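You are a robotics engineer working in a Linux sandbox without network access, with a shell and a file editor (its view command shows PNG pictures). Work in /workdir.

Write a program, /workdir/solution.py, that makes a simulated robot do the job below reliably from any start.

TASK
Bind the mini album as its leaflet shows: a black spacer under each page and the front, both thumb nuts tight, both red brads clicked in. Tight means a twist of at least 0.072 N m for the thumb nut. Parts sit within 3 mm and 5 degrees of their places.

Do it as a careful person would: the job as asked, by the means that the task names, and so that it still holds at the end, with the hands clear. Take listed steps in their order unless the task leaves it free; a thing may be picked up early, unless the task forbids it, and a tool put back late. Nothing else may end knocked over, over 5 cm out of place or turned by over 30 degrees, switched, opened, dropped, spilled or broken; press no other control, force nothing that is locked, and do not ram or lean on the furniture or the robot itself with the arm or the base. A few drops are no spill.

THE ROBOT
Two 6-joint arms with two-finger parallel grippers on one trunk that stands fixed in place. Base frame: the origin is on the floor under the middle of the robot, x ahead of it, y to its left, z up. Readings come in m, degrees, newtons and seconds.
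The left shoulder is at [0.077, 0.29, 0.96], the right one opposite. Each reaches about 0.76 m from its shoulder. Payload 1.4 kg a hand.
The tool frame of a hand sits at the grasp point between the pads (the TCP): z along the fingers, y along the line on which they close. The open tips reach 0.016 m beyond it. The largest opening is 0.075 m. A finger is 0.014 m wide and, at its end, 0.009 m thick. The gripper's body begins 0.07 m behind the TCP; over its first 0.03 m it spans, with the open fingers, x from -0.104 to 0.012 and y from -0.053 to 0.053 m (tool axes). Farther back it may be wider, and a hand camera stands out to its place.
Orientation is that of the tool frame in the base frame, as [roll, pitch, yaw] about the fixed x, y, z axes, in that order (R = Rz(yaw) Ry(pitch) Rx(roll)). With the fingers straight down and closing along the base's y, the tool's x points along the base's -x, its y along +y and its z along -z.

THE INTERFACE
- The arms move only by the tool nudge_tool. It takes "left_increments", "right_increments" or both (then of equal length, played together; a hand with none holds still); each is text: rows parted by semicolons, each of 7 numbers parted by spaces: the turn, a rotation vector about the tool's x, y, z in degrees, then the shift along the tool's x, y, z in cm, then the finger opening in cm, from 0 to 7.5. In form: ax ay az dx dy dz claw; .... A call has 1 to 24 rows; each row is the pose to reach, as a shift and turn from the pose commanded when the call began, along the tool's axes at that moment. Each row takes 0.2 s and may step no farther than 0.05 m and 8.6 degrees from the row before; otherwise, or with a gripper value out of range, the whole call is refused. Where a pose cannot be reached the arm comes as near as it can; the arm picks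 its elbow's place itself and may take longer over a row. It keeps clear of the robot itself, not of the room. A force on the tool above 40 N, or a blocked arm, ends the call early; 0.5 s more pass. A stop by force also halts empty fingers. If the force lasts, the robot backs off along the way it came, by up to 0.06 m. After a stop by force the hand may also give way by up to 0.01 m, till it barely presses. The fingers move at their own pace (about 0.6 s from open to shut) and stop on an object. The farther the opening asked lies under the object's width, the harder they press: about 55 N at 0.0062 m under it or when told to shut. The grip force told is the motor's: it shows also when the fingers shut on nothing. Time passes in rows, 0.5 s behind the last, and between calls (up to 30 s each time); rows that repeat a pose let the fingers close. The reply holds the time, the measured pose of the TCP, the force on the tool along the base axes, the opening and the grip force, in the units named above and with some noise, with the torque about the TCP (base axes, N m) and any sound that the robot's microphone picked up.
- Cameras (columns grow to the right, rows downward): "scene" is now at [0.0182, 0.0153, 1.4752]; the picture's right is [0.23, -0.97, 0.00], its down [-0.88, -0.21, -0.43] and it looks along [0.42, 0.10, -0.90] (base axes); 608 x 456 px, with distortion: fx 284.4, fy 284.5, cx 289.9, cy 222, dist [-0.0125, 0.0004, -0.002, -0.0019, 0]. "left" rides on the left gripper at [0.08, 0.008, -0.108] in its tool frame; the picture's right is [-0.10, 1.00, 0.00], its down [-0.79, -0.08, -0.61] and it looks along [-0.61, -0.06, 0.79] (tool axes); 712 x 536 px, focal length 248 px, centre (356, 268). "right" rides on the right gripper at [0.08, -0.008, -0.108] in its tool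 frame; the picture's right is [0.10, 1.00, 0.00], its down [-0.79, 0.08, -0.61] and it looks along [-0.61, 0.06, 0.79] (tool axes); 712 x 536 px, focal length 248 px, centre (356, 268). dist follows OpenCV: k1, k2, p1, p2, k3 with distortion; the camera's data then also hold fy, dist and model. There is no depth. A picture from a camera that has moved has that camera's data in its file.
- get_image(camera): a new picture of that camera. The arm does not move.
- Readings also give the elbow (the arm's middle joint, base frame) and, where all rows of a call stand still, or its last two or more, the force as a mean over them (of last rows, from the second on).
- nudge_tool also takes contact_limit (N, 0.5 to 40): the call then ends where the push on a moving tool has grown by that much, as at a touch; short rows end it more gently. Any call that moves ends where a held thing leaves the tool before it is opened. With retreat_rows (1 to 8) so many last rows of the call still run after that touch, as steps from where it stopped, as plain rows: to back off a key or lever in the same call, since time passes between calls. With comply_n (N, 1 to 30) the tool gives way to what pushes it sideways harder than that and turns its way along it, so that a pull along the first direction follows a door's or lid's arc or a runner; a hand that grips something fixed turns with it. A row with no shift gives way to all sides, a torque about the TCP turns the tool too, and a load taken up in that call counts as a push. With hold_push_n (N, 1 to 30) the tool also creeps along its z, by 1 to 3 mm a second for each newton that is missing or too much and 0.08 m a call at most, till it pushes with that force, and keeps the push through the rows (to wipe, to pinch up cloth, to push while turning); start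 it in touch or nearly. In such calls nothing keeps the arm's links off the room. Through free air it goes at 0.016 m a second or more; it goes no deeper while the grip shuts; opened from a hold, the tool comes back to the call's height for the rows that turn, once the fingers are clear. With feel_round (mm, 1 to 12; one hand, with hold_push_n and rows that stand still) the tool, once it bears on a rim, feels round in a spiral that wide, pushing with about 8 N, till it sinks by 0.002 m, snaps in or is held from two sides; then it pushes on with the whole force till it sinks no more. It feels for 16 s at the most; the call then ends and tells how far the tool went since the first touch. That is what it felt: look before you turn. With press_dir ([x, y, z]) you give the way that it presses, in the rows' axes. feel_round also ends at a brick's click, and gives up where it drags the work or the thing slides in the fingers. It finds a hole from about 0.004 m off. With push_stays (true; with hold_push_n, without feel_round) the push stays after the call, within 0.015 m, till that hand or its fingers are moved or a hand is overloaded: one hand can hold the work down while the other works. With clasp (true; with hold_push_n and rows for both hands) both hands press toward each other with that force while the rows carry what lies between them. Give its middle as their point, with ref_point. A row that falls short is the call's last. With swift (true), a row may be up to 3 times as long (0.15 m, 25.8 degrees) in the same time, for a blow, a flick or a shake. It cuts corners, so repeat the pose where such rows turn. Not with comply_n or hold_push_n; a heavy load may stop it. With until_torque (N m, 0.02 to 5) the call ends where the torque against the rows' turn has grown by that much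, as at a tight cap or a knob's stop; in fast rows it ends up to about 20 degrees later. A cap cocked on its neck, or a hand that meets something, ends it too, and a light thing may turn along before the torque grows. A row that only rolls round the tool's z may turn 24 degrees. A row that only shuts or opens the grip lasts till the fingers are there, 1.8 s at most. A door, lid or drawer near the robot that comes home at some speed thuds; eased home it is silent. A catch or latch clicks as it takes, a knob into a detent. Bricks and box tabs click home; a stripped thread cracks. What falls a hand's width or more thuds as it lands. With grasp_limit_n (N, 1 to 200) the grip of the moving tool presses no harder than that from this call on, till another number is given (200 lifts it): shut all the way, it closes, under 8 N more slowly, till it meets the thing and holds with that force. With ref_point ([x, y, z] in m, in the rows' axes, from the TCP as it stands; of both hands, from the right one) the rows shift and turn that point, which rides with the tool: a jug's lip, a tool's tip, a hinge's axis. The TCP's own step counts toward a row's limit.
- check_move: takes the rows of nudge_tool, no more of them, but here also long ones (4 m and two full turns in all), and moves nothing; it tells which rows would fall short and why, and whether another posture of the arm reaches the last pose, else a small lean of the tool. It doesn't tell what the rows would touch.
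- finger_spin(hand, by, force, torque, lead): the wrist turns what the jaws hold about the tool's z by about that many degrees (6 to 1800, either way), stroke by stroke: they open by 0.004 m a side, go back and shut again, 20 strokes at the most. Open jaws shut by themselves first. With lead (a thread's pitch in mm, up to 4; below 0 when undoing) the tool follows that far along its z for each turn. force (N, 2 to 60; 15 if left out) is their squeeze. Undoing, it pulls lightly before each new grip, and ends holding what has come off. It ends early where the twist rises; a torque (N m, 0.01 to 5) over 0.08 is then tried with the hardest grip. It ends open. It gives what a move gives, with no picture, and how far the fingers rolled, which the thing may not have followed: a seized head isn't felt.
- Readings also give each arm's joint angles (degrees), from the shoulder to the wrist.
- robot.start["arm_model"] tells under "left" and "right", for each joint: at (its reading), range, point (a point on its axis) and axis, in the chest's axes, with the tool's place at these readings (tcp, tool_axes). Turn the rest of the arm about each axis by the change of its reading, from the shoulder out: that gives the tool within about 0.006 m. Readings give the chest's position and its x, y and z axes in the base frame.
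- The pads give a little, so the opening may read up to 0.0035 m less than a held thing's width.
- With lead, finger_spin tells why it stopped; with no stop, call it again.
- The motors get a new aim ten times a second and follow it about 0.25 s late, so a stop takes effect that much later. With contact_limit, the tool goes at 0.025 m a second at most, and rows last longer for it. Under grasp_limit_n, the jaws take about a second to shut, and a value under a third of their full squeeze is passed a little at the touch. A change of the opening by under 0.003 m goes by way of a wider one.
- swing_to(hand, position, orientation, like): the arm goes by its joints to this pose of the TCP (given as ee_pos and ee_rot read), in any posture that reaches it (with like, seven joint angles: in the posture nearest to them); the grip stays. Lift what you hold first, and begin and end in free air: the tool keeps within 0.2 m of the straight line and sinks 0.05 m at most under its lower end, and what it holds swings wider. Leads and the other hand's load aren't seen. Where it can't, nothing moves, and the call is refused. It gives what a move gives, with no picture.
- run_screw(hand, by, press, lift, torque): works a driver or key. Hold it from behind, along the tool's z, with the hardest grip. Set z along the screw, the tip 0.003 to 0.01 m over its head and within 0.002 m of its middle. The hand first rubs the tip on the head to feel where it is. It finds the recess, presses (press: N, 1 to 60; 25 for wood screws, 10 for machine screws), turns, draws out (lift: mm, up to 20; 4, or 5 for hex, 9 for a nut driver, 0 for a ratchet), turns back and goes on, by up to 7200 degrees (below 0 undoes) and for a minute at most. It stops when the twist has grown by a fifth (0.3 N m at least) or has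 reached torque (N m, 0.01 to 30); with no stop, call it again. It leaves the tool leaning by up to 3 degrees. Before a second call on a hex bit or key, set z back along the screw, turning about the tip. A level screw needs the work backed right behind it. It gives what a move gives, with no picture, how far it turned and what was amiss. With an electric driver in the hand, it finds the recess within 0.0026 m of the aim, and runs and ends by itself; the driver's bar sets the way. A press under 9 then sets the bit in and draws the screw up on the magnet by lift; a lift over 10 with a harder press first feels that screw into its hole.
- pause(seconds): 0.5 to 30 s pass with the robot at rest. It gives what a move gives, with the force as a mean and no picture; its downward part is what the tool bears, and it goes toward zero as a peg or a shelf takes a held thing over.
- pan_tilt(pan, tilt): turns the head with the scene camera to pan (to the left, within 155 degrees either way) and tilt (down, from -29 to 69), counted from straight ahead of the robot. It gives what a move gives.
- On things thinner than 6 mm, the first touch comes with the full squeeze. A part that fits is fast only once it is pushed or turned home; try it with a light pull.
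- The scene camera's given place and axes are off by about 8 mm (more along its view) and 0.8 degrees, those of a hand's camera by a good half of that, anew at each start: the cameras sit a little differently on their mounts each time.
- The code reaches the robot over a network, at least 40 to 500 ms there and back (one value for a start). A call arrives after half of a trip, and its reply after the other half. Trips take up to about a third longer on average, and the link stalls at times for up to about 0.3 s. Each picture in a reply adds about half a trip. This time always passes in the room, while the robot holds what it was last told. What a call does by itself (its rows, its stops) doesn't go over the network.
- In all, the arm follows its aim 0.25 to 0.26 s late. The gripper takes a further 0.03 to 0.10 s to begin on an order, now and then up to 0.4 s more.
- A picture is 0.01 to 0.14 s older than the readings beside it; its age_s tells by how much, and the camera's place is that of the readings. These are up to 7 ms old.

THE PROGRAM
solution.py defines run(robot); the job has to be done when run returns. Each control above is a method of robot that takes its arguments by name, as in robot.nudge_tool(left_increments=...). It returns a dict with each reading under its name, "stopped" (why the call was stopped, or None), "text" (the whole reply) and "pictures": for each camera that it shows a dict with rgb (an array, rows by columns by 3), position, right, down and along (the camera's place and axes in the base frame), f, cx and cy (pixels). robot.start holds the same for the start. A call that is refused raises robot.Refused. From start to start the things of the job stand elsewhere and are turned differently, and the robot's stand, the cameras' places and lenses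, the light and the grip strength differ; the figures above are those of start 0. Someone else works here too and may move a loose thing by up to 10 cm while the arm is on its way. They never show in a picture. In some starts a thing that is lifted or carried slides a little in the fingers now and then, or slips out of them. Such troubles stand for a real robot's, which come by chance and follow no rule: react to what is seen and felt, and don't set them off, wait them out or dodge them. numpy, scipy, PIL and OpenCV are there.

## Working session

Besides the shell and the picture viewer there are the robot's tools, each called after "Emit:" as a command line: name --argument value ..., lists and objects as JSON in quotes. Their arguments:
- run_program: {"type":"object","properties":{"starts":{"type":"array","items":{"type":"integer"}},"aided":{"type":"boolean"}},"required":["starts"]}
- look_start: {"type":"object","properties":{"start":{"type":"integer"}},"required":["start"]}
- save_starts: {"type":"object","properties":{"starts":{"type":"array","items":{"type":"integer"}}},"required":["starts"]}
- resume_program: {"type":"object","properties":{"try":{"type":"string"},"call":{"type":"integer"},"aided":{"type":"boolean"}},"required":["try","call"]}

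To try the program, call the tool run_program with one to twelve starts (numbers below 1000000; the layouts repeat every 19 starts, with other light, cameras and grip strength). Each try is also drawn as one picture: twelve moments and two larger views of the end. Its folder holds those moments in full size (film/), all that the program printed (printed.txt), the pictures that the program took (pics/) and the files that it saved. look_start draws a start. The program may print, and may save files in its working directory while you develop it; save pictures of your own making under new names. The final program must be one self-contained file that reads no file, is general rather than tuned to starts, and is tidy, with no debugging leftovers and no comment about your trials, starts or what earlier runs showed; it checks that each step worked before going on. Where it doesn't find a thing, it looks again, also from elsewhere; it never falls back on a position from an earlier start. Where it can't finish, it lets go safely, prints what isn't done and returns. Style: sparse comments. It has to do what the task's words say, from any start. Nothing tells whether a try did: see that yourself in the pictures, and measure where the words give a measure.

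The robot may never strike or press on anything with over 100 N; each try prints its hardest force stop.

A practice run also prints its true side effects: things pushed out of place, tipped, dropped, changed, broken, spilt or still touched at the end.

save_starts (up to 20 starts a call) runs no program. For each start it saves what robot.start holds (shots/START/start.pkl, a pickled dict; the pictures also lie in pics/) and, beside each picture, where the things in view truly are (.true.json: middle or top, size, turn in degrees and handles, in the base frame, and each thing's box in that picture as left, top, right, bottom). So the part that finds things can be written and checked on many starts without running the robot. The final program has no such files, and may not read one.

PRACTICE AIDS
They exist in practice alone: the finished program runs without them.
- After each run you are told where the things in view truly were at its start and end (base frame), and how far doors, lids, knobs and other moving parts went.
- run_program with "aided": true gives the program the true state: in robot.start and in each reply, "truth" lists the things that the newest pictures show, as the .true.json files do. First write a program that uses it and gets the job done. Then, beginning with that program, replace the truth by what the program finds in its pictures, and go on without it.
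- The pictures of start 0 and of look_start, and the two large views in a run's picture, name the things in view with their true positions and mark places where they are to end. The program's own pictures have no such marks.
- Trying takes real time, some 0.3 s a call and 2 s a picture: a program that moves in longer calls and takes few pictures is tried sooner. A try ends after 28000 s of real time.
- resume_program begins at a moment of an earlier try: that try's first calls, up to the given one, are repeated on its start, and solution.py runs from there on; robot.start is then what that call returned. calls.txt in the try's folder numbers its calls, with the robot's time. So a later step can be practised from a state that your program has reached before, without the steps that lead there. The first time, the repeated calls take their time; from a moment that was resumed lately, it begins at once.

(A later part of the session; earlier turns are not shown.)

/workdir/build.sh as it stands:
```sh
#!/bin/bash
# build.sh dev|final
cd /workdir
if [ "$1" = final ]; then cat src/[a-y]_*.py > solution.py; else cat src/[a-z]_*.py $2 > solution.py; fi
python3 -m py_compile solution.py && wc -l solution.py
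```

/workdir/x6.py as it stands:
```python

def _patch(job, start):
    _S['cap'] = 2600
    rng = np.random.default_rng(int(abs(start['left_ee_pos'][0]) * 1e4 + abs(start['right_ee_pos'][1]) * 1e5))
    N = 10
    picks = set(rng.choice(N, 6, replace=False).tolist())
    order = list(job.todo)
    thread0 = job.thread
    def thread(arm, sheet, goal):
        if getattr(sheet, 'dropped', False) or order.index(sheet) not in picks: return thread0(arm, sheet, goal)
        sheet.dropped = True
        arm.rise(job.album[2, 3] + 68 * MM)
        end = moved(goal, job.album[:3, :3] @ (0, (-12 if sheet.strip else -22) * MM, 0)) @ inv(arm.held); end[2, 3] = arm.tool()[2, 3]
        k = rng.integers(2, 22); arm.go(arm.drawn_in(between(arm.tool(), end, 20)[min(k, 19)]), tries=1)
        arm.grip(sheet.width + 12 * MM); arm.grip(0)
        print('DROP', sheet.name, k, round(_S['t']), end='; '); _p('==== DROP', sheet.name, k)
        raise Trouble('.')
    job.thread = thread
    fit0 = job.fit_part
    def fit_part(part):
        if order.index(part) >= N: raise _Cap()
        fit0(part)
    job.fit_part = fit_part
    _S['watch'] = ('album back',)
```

```bash
cd /workdir && cat src/e_knobs.py
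```

```text
    # ------------------------------------------------------------ nuts and brads

    def look_past(self, arm, knob):
        """A view that shows a knob on the album, with the arm's errors checked against the album."""
        view = arm.look(self.table)
        hidden = view.hidden.copy()
        view.hide(knob.shapes, knob.T, 5)
        self.sight_album(arm, view)
        view.hidden = hidden
        return view

    def sight_knob(self, arm, knob, radius=0.0):
        """Refines a knob's place by one more view; a view tells its direction well and its distance poorly."""
        on_album = apart(knob.T, self.album) < 60 * MM
        view = self.look_past(arm, knob) if on_album else arm.look(self.table)
        if not on_album:
            view.hide(self.album_model(), self.album)
        if knob.name == 'brad' and radius and not on_album:
            tries = ((25, 12, 0), (25, 12, -10), (25, 12, 10), (120, 90, 0))
            block = self.recognise(view, block_model(len(self.left('brad'))), self.block, tries)
            if block is None:
                return False
            self.set_block(block, 2 * MM)
        elif radius:
            knob.T, _ = lock_on(view, knob.shapes, knob.T, sideways(radius))
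        if on_album:
            guess, share = lock_on(view, knob.shapes, knob.T, sideways(6 * MM))
            found = fit(view, knob.shapes, guess, spread(2, .1, .3, .1), (3, 3, 2, 1.5))
        else:
            found, share = gauge(view, knob.shapes, knob.T)
        if found.score < .5 or share < .35:
            return False
        ray = found.T[:3, 3] + (0, 0, 6 * MM) - view.camera[:3, 3]
        noise = np.outer(ray, ray) * (.018 if found.score > .8 else .04) ** 2 + np.eye(3) * (.3 * MM) ** 2
        doubt = knob.doubt + np.diag([1, 1, 0] if on_album else [.4, .4, .4]) ** 2 * MM ** 2
        gain = doubt @ inv(doubt + noise)
        knob.T, knob.doubt = moved(knob.T, gain @ (found.T - knob.T)[:3, 3]), doubt - gain @ doubt
        return True

    def take_knob(self, arm, knob, grip, short):
        """Closes in on a knob and grips it, at most so much short of its middle."""
        def hand(height=0):
            return arm.drawn_in(above(knob.T @ grip, height * MM))

        self.use(arm)
        arm.claw = knob.opening
        knob.put(knob.T, 10 * MM, (.1 if knob.upright else 5) * MM)
        for height, radius in ((45, 28), (18, 0), (7, 0))[knob.upright:]:
            self.travel(arm, hand(height))
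            before = knob.T
            if not self.sight_knob(arm, knob, radius * MM):
                self.lose(knob)
                return False
            if apart(before, knob.T) > 30 * MM or apart(hand(), knob.T @ grip) > short or arm.ease(hand(), knob.opening) < 0:
                return False
        self.reach(arm, hand(), 1.2 * MM, MM, MM)
        self.sight_knob(arm, knob)
        if not knob.upright:
            ray = (arm.tool() @ arm.mount - knob.T)[:3, 3]
            knob.T = moved(knob.T, (0, 6, -4, 10)[knob.misses % 4] * MM * ray / norm(ray))
        if arm.miss(hand()) > 1.6 * MM:
            self.reach(arm, hand(), 1.2 * MM, MM, MM)
        got = self.seize(arm, knob, hand())
        knob.misses += not got
        return got

    def tow(self, arm, brad, other):
        """Draws the block nearer by the brad in the fingers, if the other one stands too far out."""
        inward = arm.inward(other.T)
        hand = other.T @ grip_pose(3 * MM, arm.bearing(other.T), 50 * DEG, other.clear)
        for shift in np.arange(0, 45, 5) * MM:
            if min(arm.ease(moved(hand, shift * inward + (0, 0, h)), other.opening) for h in (0, 55 * MM)) > 3:
                break
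        if shift > 10 * MM:
            before = arm.tool()
            arm.play([before] * 4 + between(before, moved(before, shift * inward), 16), np.r_[1, 2, np.full(18, 3)])
            arm.relax()
            way = (arm.tool() - before)[:3, 3] * (1, 1, 0)
            self.block, brad.T, other.T = (moved(T, way) for T in (self.block, brad.T, other.T))

    def fetch(self, knob, place):
        """Picks a knob up so that it can be set on a place; gives the arm and the knob's pose there."""
        goals = [level(place[:3, 3], turn * DEG) for turn in (0, 30, -30)]
        for short in np.array([0, 4, 8, 16, 32]) * MM:
            way = self.plan(knob, moved(knob.T, (-short, 0, 0)), goals)
            if way:
                break
        else:
            self.lose(knob)
            raise Trouble('the %s lies out of reach' % knob.name)
        _, arm, grip, goal = way
        try:
            if not self.take_knob(arm, knob, grip, min(short, 4 * MM) + MM):
                return None
        except Trouble:
            if arm.held is None:
                self.lose(knob)
            raise
        if knob.name == 'brad' and len(self.left('brad')) > 1:
            other = self.left('brad')[1]
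            self.tow(arm, knob, other)
            if apart(self.block @ pose((-BLOCK_X * MM, 0, 0)), other.T) > BLOCK_X * MM:
                self.block = self.block @ HALF_TURN
        self.lift(arm)
        return arm, goal

    def offset(self, arm, goal):
        return (arm.tool() @ arm.held - goal)[:3, 3]

    def enter(self, arm, knob, goal, rim, swing):
        """Feels a knob onto its post or into its hole; it is in when it lies clearly lower than when set beside."""
        beside = moved(goal, -5.5 * MM * np.sign(knob.place[0]) * self.album[:3, 0])
        self.travel(arm, above(beside, rim + 10 * MM) @ inv(arm.held))
        self.check(arm, knob)
        arm.go(above(beside, rim + 3 * MM) @ inv(arm.held), tries=1)
        arm.clicked = False
        arm.press(above(beside, rim) @ inv(arm.held), 2.6)
        self.check(arm, knob)
        ahead = (arm.tool() @ (-1, 0, 1, 0))[:3] * (1, 1, 0)
        top, sunk, trim = arm.read[2, 3], 0.0, np.zeros(3)
        for attempt, aside in enumerate((0, 0, 1.5, -1.5, 0, 3, -3, 1.5, 0, -1.5, 4.5, -4.5)):
            aside = (aside + 1.2 * (not knob.upright)) * MM * ahead / norm(ahead)
            contact = moved(goal @ inv(arm.held), trim + aside)
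            contact[2, 3] = arm.tool()[2, 3] + sunk
            self.feel(arm, contact, attempt, swing, 2.4)
            for least in (.8 * MM, 1.5 * MM, np.inf):
                self.check(arm, knob)
                off = self.offset(arm, goal) * (1, 1, 0)
                top = max(top, arm.read[2, 3])
                sunk = top - arm.read[2, 3]
                if arm.clicked or sunk > 2.1 * MM and norm(off) < 5 * MM:
                    return True
                if sunk < least:
                    break
                self.feel(arm, above(arm.tool(), -.5 * MM), attempt, .4 * swing, 3.5, False)
            trim = np.clip(trim - .5 * (off - aside), -4 * MM, 4 * MM)
        arm.go(above(arm.tool(), 10 * MM), tries=1, pace=8 * MM)
        return False

    def set_in(self, arm, knob, goal, rim, swing):
        if not any(self.enter(arm, knob, goal, rim, swing) for _ in range(3)):
            raise Trouble('the %s does not find its way in' % knob.name)

    def start_nut(self, nut):
        """Sets a nut on its post with the fingers upright; gives the arm, which still holds it."""
        label = self.album @ pose((.4 * nut.place[0], -7 * MM, self.height))
        nut.upright = bool(apart(nut.T, label) < 25 * MM)
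        got = self.fetch(nut, label)
        if not got:
            return None
        arm, goal = got
        if not nut.upright or arm.width > nut.width - .4 * MM:
            self.travel(arm, above(goal, 12 * MM) @ inv(arm.held))
            self.check(arm, nut)
            arm.go(above(goal, 3 * MM) @ inv(arm.held), 1.5 * MM)
            self.check(arm, nut)
            arm.press(goal @ inv(arm.held), 1, 6)
            nut.put(level(np.r_[(arm.tool() @ arm.held)[:2, 3], label[2, 3]], 0), 2 * MM, .1 * MM)
            self.let_go(arm, nut)
            return None
        seat = self.album @ self.seat(nut)
        heading = yaw_of(inv(arm.held)) + np.pi
        goal = level(seat[:3, 3], arm.bearing(seat) + REACH - heading)
        self.set_in(arm, nut, goal, self.album[2, 3] + POST * MM - seat[2, 3], 2 * MM)
        return arm

    def post(self, arm, seat, heading):
        """A nut's seat, turned to a heading that counts from the arm's bearing."""
        return level(seat[:3, 3], arm.bearing(seat) + heading)

    def heading(self, arm, seat):
        return wrap(yaw_of(arm.tool()) + np.pi - arm.bearing(seat))

    def turn(self, arm, nut, seat, angle, rows, trim, force=1.3):
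        """Turns the nut in the fingers clockwise, bearing down on it; tells by how much the wrist stays behind."""
        begin = self.heading(arm, seat)
        grip = inv(self.post(arm, seat, begin)) @ arm.tool()
        angle = min(angle, begin + REACH)
        speeds = np.r_[0, .4, .8, np.ones(rows - 5), .6, .2]
        path = [moved(self.post(arm, seat, begin - t * angle) @ grip, t * trim) for t in np.cumsum(speeds) / speeds.sum()]
        try:
            arm.play(path, force, swift=True)
        finally:
            nut.turned += begin - self.heading(arm, seat)
        trim[:2] += .6 * (arm.tool() - path[-1])[:2, 3].clip(-3 * MM, 3 * MM)
        trim[:2] = trim[:2].clip(-4 * MM, 4 * MM)
        return self.heading(arm, seat) - begin + angle

    def tighten(self, arm, nut, seat):
        """A stroke in short steps with a firm grip; True as soon as the nut withstands the wrist."""
        arm.grip(0, 42)
        tight = False
        while not tight and self.heading(arm, seat) > 8 * DEG - REACH:
            behind = self.turn(arm, nut, seat, 18 * DEG, 7, np.zeros(3), 4)
            torque = arm.reply[arm.side + '_wrist_torque'][2]
            tight = torque > TIGHT - .015 and torque + behind * STIFFNESS[5] > 2 * TIGHT
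        arm.play([arm.tool()] * 4, 1.3)
        return tight

    def turn_back(self, arm, nut, seat, trim):
        """Rolls the open fingers back round the nut, and tells how high it stands."""
        begin = self.heading(arm, seat)
        speeds = np.r_[.3, np.ones(10), .5, .15]
        heights = np.r_[np.full(10, 8), 7, 6, 5.5] * MM
        arm.play([moved(self.post(arm, seat, begin + t * (REACH - begin)) @ grip_pose(0, 0, 0, h), t * trim)
                  for t, h in zip(np.cumsum(speeds) / speeds.sum(), heights)], swift=True)
        height = self.knob_height(arm, nut, seat)
        target = self.post(arm, seat, REACH) @ grip_pose(0, 0, 0, 5.5 * MM)
        off = (arm.tool() - target)[:3, 3]
        trim -= .3 * off.clip(-3 * MM, 3 * MM)
        if norm(off[:2]) > 2 * MM or abs(off[2]) > 2.5 * MM:
            self.reach(arm, target, 2 * MM, 2.5 * MM, 2.5 * MM)
        return height

    def knob_height(self, arm, knob, seat):
        """How far a knob at its place stands over the front; None if it is not there."""
        view = self.look_past(arm, knob)
        guess, share = lock_on(view, knob.shapes, seat, upward(-2 * MM, 11 * MM))
        found = fit(view, knob.shapes, guess, spread(.15, 1, .3, .1), (3, 2, 1.5))
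        if share < .6:
            return None
        knob.T = above(seat, found.T[2, 3] - seat[2, 3])
        return knob.T[2, 3] - seat[2, 3]

    def screw_on(self, nut):
        seat = self.album @ self.seat(nut)
        forth, back = np.zeros((2, 3))
        if nut.arm is None:
            arm = nut.arm = self.start_nut(nut)
            if not arm:
                return False
            nut.T, nut.turned = above(seat, self.offset(arm, seat)[2]), 0.0
            arm.held = None
            self.turn(arm, nut, seat, 2 * REACH, 22, forth)
        else:
            arm = nut.arm
            self.use(arm)
            self.travel(arm, self.post(arm, seat, REACH) @ grip_pose(0, 0, 0, 25 * MM))
            self.knob_height(arm, nut, seat)
        for _ in range(18):
            arm.grip(nut.opening)
            if self.turn_back(arm, nut, seat, back) is None:
                nut.arm = None
                self.lose(nut)
                raise Trouble('the nut is not on its post')
            if nut.turned < THREAD - 2 * REACH - 30 * DEG:
                arm.grip(0, 14)
                self.turn(arm, nut, seat, 2 * REACH, 20, forth)
            elif self.tighten(arm, nut, seat):
                self.let_go(arm, nut)
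                height = self.knob_height(arm, nut, seat)
                return nut.turned > THREAD - 90 * DEG or height is not None and height < 2.5 * MM
        raise Trouble('the nut does not get tight')

    def push_home(self, arm, brad, seat):
        """Presses on a brad that stands in its hole, with the shut fingertips."""
        top = self.post(arm, seat, 0) @ grip_pose(0, 0, 0, BRAD_HEIGHT * MM)
        self.use(arm)
        arm.grip(0, 10)
        self.travel(arm, above(top, 18 * MM))
        if self.knob_height(arm, brad, seat) is None:
            brad.arm = None
            self.lose(brad)
            raise Trouble('the brad is not in its hole')
        self.reach(arm, above(top, 6 * MM), 1.5 * MM, 2 * MM, 2 * MM)
        for force in (5, 9):
            if not arm.clicked:
                arm.press(top, force)
        arm.relax()
        arm.go(above(top, 18 * MM), tries=1, pace=12 * MM)
        height = self.knob_height(arm, brad, seat)
        return arm.clicked or height is not None and height < 2 * MM

    def click_in(self, brad):
        seat = self.album @ self.seat(brad)
        if brad.arm is None:
            got = self.fetch(brad, seat)
            if not got:
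                return False
            arm, goal = got
            self.set_in(arm, brad, goal, PIN * MM, 2.5 * MM)
            brad.arm = arm
            brad.put(seat, .3 * MM, 2 * MM)
            for force in (3, 5.5):
                if not arm.clicked:
                    arm.press(goal @ inv(arm.held), force)
            self.let_go(arm, brad)
        return brad.arm.clicked or self.push_home(brad.arm, brad, seat)

    # ------------------------------------------------------------ the whole

    def put_back(self, arm, part):
        if arm.width < EMPTY:
            part.T, part.fell, arm.held = None, (arm.tool() @ arm.held)[:2, 3], None
        elif arm.width < ON_EDGE and isinstance(part, Sheet):
            self.topple(arm, part)
        elif apart(part.T, self.album @ self.seat(part)) < 5 * MM:
            self.let_go(arm, part)
        else:
            arm.rise(self.album[2, 3] + 68 * MM)
            self.lay_down(arm, part, part.T)

    def recover(self, part):
        """Puts back what is still in the fingers, and lifts the hands clear."""
        for arm in self.arms:
            if arm.parked:
                continue
            arm.grip(max(part.opening, 20 * MM) if arm.held is None else 0)
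            if arm.held is not None:
                self.put_back(arm, part)
            arm.rise(self.album[2, 3] + 80 * MM)

    def fit_part(self, part):
        step = dict(nut=self.screw_on, brad=self.click_in).get(part.name, self.bind)
        troubled, unfound = False, 0
        for attempt in range(24):
            try:
                if troubled:
                    self.recover(part)
                    troubled = False
                if part.T is None:
                    self.find(part, attempt)
                unfound += part.T is None
                if unfound > 4:
                    break
                if part.T is None:
                    continue
                if self.shaken and part.fell is None and apart(part.T, self.album) > .1 and not self.capped():
                    self.true_up()
                if step(part):
                    return
            except Trouble as trouble:
                print(trouble)
                troubled = self.shaken = True
        raise Trouble('the %s is not fitted' % part.name)

    def work(self):
        self.find_album()
        for arm in reversed(self.arms):
            for _ in range(3):
                try:
                    if not arm.calibrated:
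                        self.calibrate(arm)
                except Trouble as trouble:
                    print(trouble)
            if not arm.calibrated:
                raise Trouble('the %s camera does not make out the album' % arm.side)
        while self.todo:
            part = self.todo[0]
            self.fit_part(part)
            part.seat = self.seat(part)
            self.height += part.thickness if isinstance(part, Sheet) else 0
            self.done.append(self.todo.pop(0))

    def withdraw(self):
        """Puts down what is still held, and takes the hands away."""
        for arm, attempt in product(self.arms, range(4)):
            try:
                if self.todo and self.album is not None and not arm.parked and attempt < 2:
                    self.recover(self.todo[0])
                if arm.held is not None:
                    arm.press(arm.tool(), 2)
                    self.let_go(arm, self.todo[0])
                self.park(arm)
            except Trouble as trouble:
                print(trouble)


def run(robot):
    job = Job(robot)
    try:
        job.work()
    except Trouble as trouble:
        print(trouble)
    job.withdraw()
    print('Not done: ' + ', '.join(part.name for part in job.todo) if job.todo else 'The album is bound.')
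```

```bash
cd /workdir && cat src/c_motion.py; cat an93.py
```

```text
# ---------------------------------------------------------------- the arms

JOINTS = [0, 1, 3, 4, 5, 6]
OPEN = .075
FRICTION = np.array([.17, .5, .24, .15, .24, .27]) * DEG     # how far each joint trails its aim
CREEP = np.array([.2, .19, .3, .3, .28, .35]) * DEG         # the travel over which that builds up
STIFFNESS = np.array([80, 80, 80, 10, 10, 10])              # N m per radian
BENT = 26 * DEG                                             # with a straighter elbow the arm strays
PLAY = .14 * DEG                                            # how far the first link trails its motor
PLATE_EDGE, PLATE_TOP = .171, -.105                         # the mounting plate, in the chest's frame
CAMERA_BOX = np.array(box(62, 98, -26, 26, -126, -90)) * MM
# Errors of an arm's readings: joint zeros, sag, place of the base, seat of the gripper, and a passing rest.
PASSING = spread(.8, .8, .35, .2)
ERRORS = np.r_[[2 * DEG] * 9, [12 * MM] * 3, spread(1.5, 1.5, .6, .6), PASSING]


def slack_after(slack, change):
    """The joints' friction (-1 to 1) after a further turn."""
    way = np.sign(change)
    return way + (slack - way) * np.exp(-abs(change) / CREEP)


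def motors_for(goal, link, motor):
    """The motors' angles that bring the links to `goal`, in spite of the first joint's play."""
    turn = goal[0] - link[0]
    return np.r_[goal[0] + PLAY * np.sign(turn) if abs(turn) > .035 * DEG else motor[0], goal[1:]]


@lru_cache(maxsize=None)
def hand_points(width):
    """Points all over the hand and its camera, in the tool frame."""
    half = width / 2 / MM + 29
    solids = [s.points for s in gripper_model(width)] + [CAMERA_BOX, np.array(box(-72, 0, -half, half, -60, -29)) * MM]
    return np.vstack([(t * p[:, None] + (1 - t) * p).reshape(-1, 3) for p in solids for t in (.17, .33, .5)])


class Arm:
    """One arm with its camera. It learns its own errors, so that poses here are true ones."""

    def __init__(self, robot, side):
        self.robot, self.side = robot, side
        start = robot.start
        model = start['arm_model'][side]
        self.chest = pose(start['chest position'], Rotation.from_matrix(np.array(start['chest axes']).T).as_rotvec())
        axes = np.array(model['axis'], float)[JOINTS] @ self.chest[:3, :3].T
        self.axes = axes / norm(axes, axis=1)[:, None]
        self.points = apply(self.chest, np.array(model['point'])[JOINTS])
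        self.screws = np.zeros((6, 4, 4))
        self.screws[:, :3, :3] = np.cross(np.eye(3), self.axes[:, None])
        self.screws[:, :3, 3] = np.cross(self.points, self.axes)
        self.zero = np.radians(model['at'])[JOINTS]
        self.low, self.high = np.radians(model['range'])[JOINTS].T
        self.home = self.chest @ pose(model['tcp'], Rotation.from_matrix(np.array(model['tool_axes']).T).as_rotvec())
        self.errors, self.doubt = np.zeros(len(ERRORS)), np.diag(ERRORS ** 2)
        self.q, self.read = self.zero, self.home
        self.slack, self.lag, self.load = np.zeros(6), 0.0, np.zeros(6)
        self.claw = OPEN
        self.calibrated = self.parked = self.clicked = False
        self.held = self.grey = None
        self.sense(start)
        self.mount = inv(self.read) @ camera_of(start['pictures'][side])

    def chain(self, q):
        """The tool's pose at joint angles q, and its Jacobian."""
        angles = (q - self.zero)[:, None, None]
        frames = np.eye(4) + np.sin(angles) * self.screws + (1 - np.cos(angles)) * self.screws @ self.screws
        for k in range(1, 6):
            frames[k] = frames[k - 1] @ frames[k]
        T = frames[5] @ self.home
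        axes = (frames[:, :3, :3] @ self.axes[..., None])[..., 0].T
        arms = T[:3, 3:] - (frames[:, :3, :3] @ self.points[..., None])[..., 0].T - frames[:, :3, 3].T
        return T, np.vstack([axes[[1, 2, 0]] * arms[[2, 0, 1]] - axes[[2, 0, 1]] * arms[[1, 2, 0]], axes])

    def nominal(self, q):
        return self.chain(q)[0]

    def actual(self, q, errors=None):
        e = self.errors if errors is None else errors
        q = q + e[:6]
        q[1:4] += e[6:9] * self.chain(q)[1][2, 1:4]
        T = self.nominal(q) @ pose(e[12:15], e[15:18])
        T[:3, :3] = pose(turn=e[21:24])[:3, :3] @ T[:3, :3]
        return moved(T, e[9:12] + e[18:21])

    def link(self):
        return self.q - np.eye(6)[0] * PLAY * self.lag

    def tool(self):
        return self.actual(self.link())

    def solve(self, target, seed=None, model=None):
        """Joint angles for a pose of the tool, or None if it is out of reach."""
        model = model or self.actual
        q = self.guess(target) if seed is None else seed
        for _ in range(16):
            T = model(q)
            miss = np.r_[target[:3, 3] - T[:3, 3], turn_of(target @ T.T)]
            if norm(miss) < 3e-5:
                return q
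            J = self.chain(q)[1]
            step = np.linalg.solve(J.T @ J + 1e-6 * np.eye(6), J.T @ miss)
            q = np.clip(q + step * min(1, .5 / abs(step).max()), self.low, self.high)
        return None

    def bearing(self, T):
        return np.arctan2(*(T[1::-1, 3] - self.points[0, 1::-1]))

    def guess(self, target):
        def bearings(T):
            return self.bearing(T), wrap(np.arctan2(-T[0, 1], T[1, 1]) - self.bearing(T))

        q = np.array([0, 45, 85, 45, 90, 0]) * DEG
        change = np.subtract(bearings(target), bearings(self.nominal(q)))
        q[[0, 5]] += wrap(change) * np.sign(self.axes[[0, 5], 2])
        return np.clip(q, self.low, self.high)

    def ease(self, target, width=OPEN):
        """How far (in degrees) a pose keeps from the joints' limits; negative if it cannot be taken."""
        q = self.solve(target)
        if q is None:
            return -1.0
        for T in (moved(target, -self.errors[9:12]), self.nominal(q)):
            x, _, z = apply(inv(self.chest) @ T, hand_points(width)).T
            if np.maximum(x - PLATE_EDGE, z - PLATE_TOP).min() < 8 * MM:
                return -1.0
        room = np.minimum(q - self.low, self.high - q) / DEG
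        return min(room.min(), 2 * (q[2] - BENT) / DEG)

    def inward(self, T):
        return -np.array([np.cos(self.bearing(T)), np.sin(self.bearing(T)), 0])

    def drawn_in(self, target):
        """A far pose, drawn toward the shoulder by as much as it takes to keep the elbow bent."""
        far = norm((target[:3, 3] - self.points[0])[:2]) > .35
        for shift in np.arange(0, 60 * far, 4) * MM:
            T = moved(target, shift * self.inward(target))
            q = self.solve(T)
            if q is not None and q[2] > BENT:
                return T
        return target

    def sense(self, reply):
        turn = Rotation.from_euler('xyz', reply[self.side + '_ee_rot'], degrees=True).as_rotvec()
        read = pose(reply[self.side + '_ee_pos'], turn)
        q = np.radians(reply[self.side + '_joint angles'])[JOINTS]
        finer = self.solve(read, q, self.nominal)
        q = q if finer is None or abs(finer - q).max() > .5 * DEG else finer
        way = twist(inv(self.read) @ read)
        self.forget(np.exp(-norm(way[:3]) / .08 - norm(way[3:]) / .5))
        self.lag = np.clip(self.lag + (q[0] - self.q[0]) / PLAY, -1, 1)
        self.slack = slack_after(self.slack, q - self.q)
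        self.q, self.read, self.reply = q, read, reply
        self.width = reply[self.side + '_gripper_width']
        for word in re.findall('snap|click|pop', ' '.join(re.findall('heard:.*', reply['text']))):
            self.clicked = word != 'pop'

    def forget(self, keep):
        fade = np.r_[np.ones(18), np.full(6, keep)]
        fresh = np.r_[np.full(6, (.05 * DEG) ** 2 * (1 - keep)), np.zeros(12), PASSING ** 2 * (1.03 - keep ** 2)]
        self.errors = self.errors * fade
        self.doubt = self.doubt * np.outer(fade, fade) + np.diag(fresh)

    def send(self, rows, **options):
        """Plays poses given in the tool's frame."""
        text = ';'.join(' '.join('%.4f' % v for v in (*turn_of(T) / DEG, *T[:3, 3] * 100, self.claw * 100)) for T in rows)
        try:
            self.sense(self.robot.nudge_tool(**{self.side + '_increments': text}, **options))
        except self.robot.Refused as refusal:
            raise Trouble('a move was refused: %s' % refusal)
        if self.reply['stopped']:
            self.load = np.zeros(6)
            raise Trouble('the %s arm was stopped: %s' % (self.side, self.reply['stopped']))

    def command(self):
        """The joints' present aim, from which the next rows count; under load it lies beyond what the tool touches."""
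        return self.q + self.slack * FRICTION + self.load

    def bearing_down(self, q, force):
        """How far the joints' aim has to lie beyond q for a downward push."""
        return -force * self.chain(q)[1][2] / STIFFNESS

    def step(self, goal, pace):
        """One call toward the link angles `goal`, on a straight line, making up for friction and play."""
        change = goal - self.link()
        goal = motors_for(goal, self.link(), self.q)
        begin = self.command()
        aim = goal + slack_after(self.slack, goal - self.q) * FRICTION
        if norm(self.chain(self.q)[1][:3] @ change) < 2 * MM:
            aim -= .2 * (aim - begin + self.load)
        first, last = self.nominal(begin), self.nominal(aim)
        way = [self.nominal(begin + t * (aim - begin)) for t in np.linspace(0, 1, 9)]
        angle = max(norm(turn_of(inv(a) @ b)) for a, b in zip(way, way[1:])) * 8
        count = int(np.ceil(max(norm((last - first)[:3, 3]) / pace, angle / (7 * DEG), 1e-3)))
        speeds = np.r_[.5, np.ones(count - 1), .35, .15] if count > 1 or norm((last - first)[:3, 3]) > 3 * MM else np.ones(1)
        rows = []
        for t in (np.cumsum(speeds) / speeds.sum())[:24]:
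            T = self.nominal(begin + t * (aim - begin))
            T[:3, 3] = first[:3, 3] + t * (last - first)[:3, 3]
            rows.append(inv(first) @ T)
        self.load = np.zeros(6)
        self.send(rows)

    def miss(self, target):
        off = twist(inv(target) @ self.tool())
        return max(norm(off[:3]), norm(off[3:]) * .05)

    def angles(self, target, seed=None):
        goal = self.solve(target, seed)
        if goal is None:
            raise Trouble('a pose is out of reach')
        return goal

    def go(self, target, within=4 * MM, pace=35 * MM, tries=5, until=None):
        goal, short = self.angles(target), np.zeros(6)
        for _ in range(tries):
            self.step(goal, pace)
            push = self.reply[self.side + '_wrist_force'][2]
            if push > 5.5:
                self.load = self.bearing_down(self.q, push)
            if push > 5.5 or (until() if until else self.miss(target) < within):
                break
            if 'out of reach' in self.reply['text'] and self.miss(target) > max(within, 6 * MM):
                raise Trouble('the %s arm falls short of a pose' % self.side)
            before, short = short, goal - self.link()
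            first, second = (self.chain(self.q)[1][:3] @ np.c_[before, short]).T
            if norm(first) < 30 * MM and first @ second > (4 * MM) ** 2:
                self.load = before + short
                break

    def play(self, path, forces=0.0, **options):
        """Follows poses, one a row, bearing down with the given forces."""
        first = self.nominal(self.command())
        link, motor, slack = self.link(), self.q, self.slack
        rows = []
        for k, (target, force) in enumerate(zip(path, np.broadcast_to(forces, len(path))), 1):
            link, before = self.angles(target, link), link
            motor, before = motors_for(link, before, motor), motor
            slack = slack_after(slack, motor - before)
            aim = motor + slack * FRICTION + self.bearing_down(motor, force) + max(1 - k / 3, 0) * self.load
            rows.append(inv(first) @ self.nominal(aim))
        self.send(rows, **options)
        self.load = aim - self.q - self.slack * FRICTION

    def press(self, target, force, rows=8):
        self.play(between(self.tool(), target, rows), np.linspace(0, force, rows))

    def feel(self, contact, sway, force, phase, ease_off):
        """Sinks to the pose where what is held catches, and bears down more and more while it sways two ways."""
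        start = 2.5 * MM * ease_off
        path = between(self.tool(), above(contact, start), 3)
        for k in range(1, 22):
            swing = np.sin(phase + 2 * np.pi * k / np.array([5, 14])) @ sway * min(1, k / 2, (21 - k) / 2)
            path.append(above(moved(contact, swing), start * max(1 - k / 6, 0)))
        self.play(path, force * np.clip((np.arange(24) - 8) / 14, 0 if ease_off else .25, 1))

    def relax(self):
        if norm(self.chain(self.q)[1][:3] @ self.load) > MM:
            self.step(self.link(), 8 * MM)

    def rise(self, height):
        """Up to a height, as far as the arm reaches."""
        for gap in np.arange(height - self.tool()[2, 3], 3 * MM, -5 * MM):
            target = self.drawn_in(above(self.tool(), gap))
            if self.solve(target) is not None:
                self.go(target, tries=1, pace=20 * MM)
                break

    def grip(self, width, force=None):
        self.claw = float(np.clip(width, 0, OPEN))
        aim = self.command()
        self.send([np.eye(4)] * 2, **({'grasp_limit_n': force} if force else {}))
        self.load += aim - self.command()

    def look(self, table):
        tool = self.tool()
        view = View(self.robot.get_image(camera=self.side)['pictures'][self.side], tool @ self.mount)
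        view.link = self.link()
        view.hide(gripper_model(self.width), tool)
        return view.balance(np.r_[tool[:2, 3], table], .15, self.grey)

    def learn(self, view, found, known):
        """A thing known to be at `known` was found elsewhere: that is the arm's own error (a Kalman step)."""
        relative = inv(view.camera) @ found.T
        noise = 5 * inv(found.info + np.diag(spread(50, 50, 30, 30) ** -2)) + np.diag(spread(.15, .25, .1, .05) ** 2)

        def offset(errors):
            return twist(inv(known) @ self.actual(view.link, errors) @ self.mount @ relative)

        errors = self.errors
        for again in range(3):
            here = offset(errors)
            H = np.stack([offset(errors + d) - here for d in np.eye(len(errors)) * 1e-5], 1) / 1e-5
            news = here + H @ (self.errors - errors)
            surprise = news @ np.linalg.solve(H @ self.doubt @ H.T + noise, news)
            if surprise > 25 and not again:
                self.doubt[18:, 18:] += np.diag(PASSING ** 2) * surprise / 12
            gain = self.doubt @ H.T @ inv(H @ self.doubt @ H.T + noise)
            errors = self.errors - gain @ news
        self.errors, self.doubt = errors, self.doubt - gain @ H @ self.doubt
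        view.camera = self.actual(view.link) @ self.mount

    def seat_camera(self, views):
        """Finds the camera's true seat on the hand from the open fingers, which stand out in the mean of the views."""
        mean = View(dict(views[0].picture, rgb=np.mean([v.raw for v in views], axis=0)), self.mount)
        fingers = placed(gripper_model(OPEN), inv(self.mount))
        starts = [self.mount @ pose(shift * MM) for shift in np.vstack([np.diag([7, 7, 12]), np.diag([-7, -7, -12])])]
        found = best_of(fit(mean, fingers, T, spread(5, 8, .4, .4), (14, 12, 10, 7, 5, 3, 2, 1.5)) for T in [self.mount] + starts)
        if found.score < .8:
            return False
        self.mount = self.mount @ inv(found.T) @ self.mount
        return True
import sys,re,glob
for d in sorted(glob.glob('runs/%s_start*'%sys.argv[1]),key=lambda d:int(d.split('start')[1])):
    out=[];cur=None
    for l in open(d+'/trace.txt'):
        m=re.match(r' *(\d+) ',l)
        if not m: continue
        t=int(m.group(1))
        if '==== DROP' in l: cur=dict(t=t,name=l.split()[3],k=l.split()[4],ev='');out.append(cur)
        elif cur is not None:
            if 'aslant' in l and 'none' in l: cur['ev']+='n'
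            elif 'find ->' in l: cur['ev']+='f' if 'None' not in l else 'N'
            elif 'sight -> False' in l: cur['ev']+='s'
            elif 'take -> True' in l: cur['ev']+='T'
            elif 'take -> False' in l: cur['ev']+='x'
            elif 'DRAG' in l: cur['ev']+='D'
            elif 'TOPPLE' in l: cur['ev']+='P'
            elif 'SPOIL' in l: cur['ev']+='~'
            elif 'SHIFT' in l: cur['ev']+='S'
            elif 'bind TROUBLE' in l and cur['t']!=t: cur['ev']+='!'
            elif 'seated -> True' in l: cur['dt']=t-cur['t'];cur=None
    print(d.split('start')[1],' | '.join('%s@%d %s %s'%(c['name'][:3],c['t'],c['ev'][:24],c.get('dt','-')) for c in out))
```

```bash
cd /workdir && ./build.sh dev x6.py
```

```text
2148 solution.py
```

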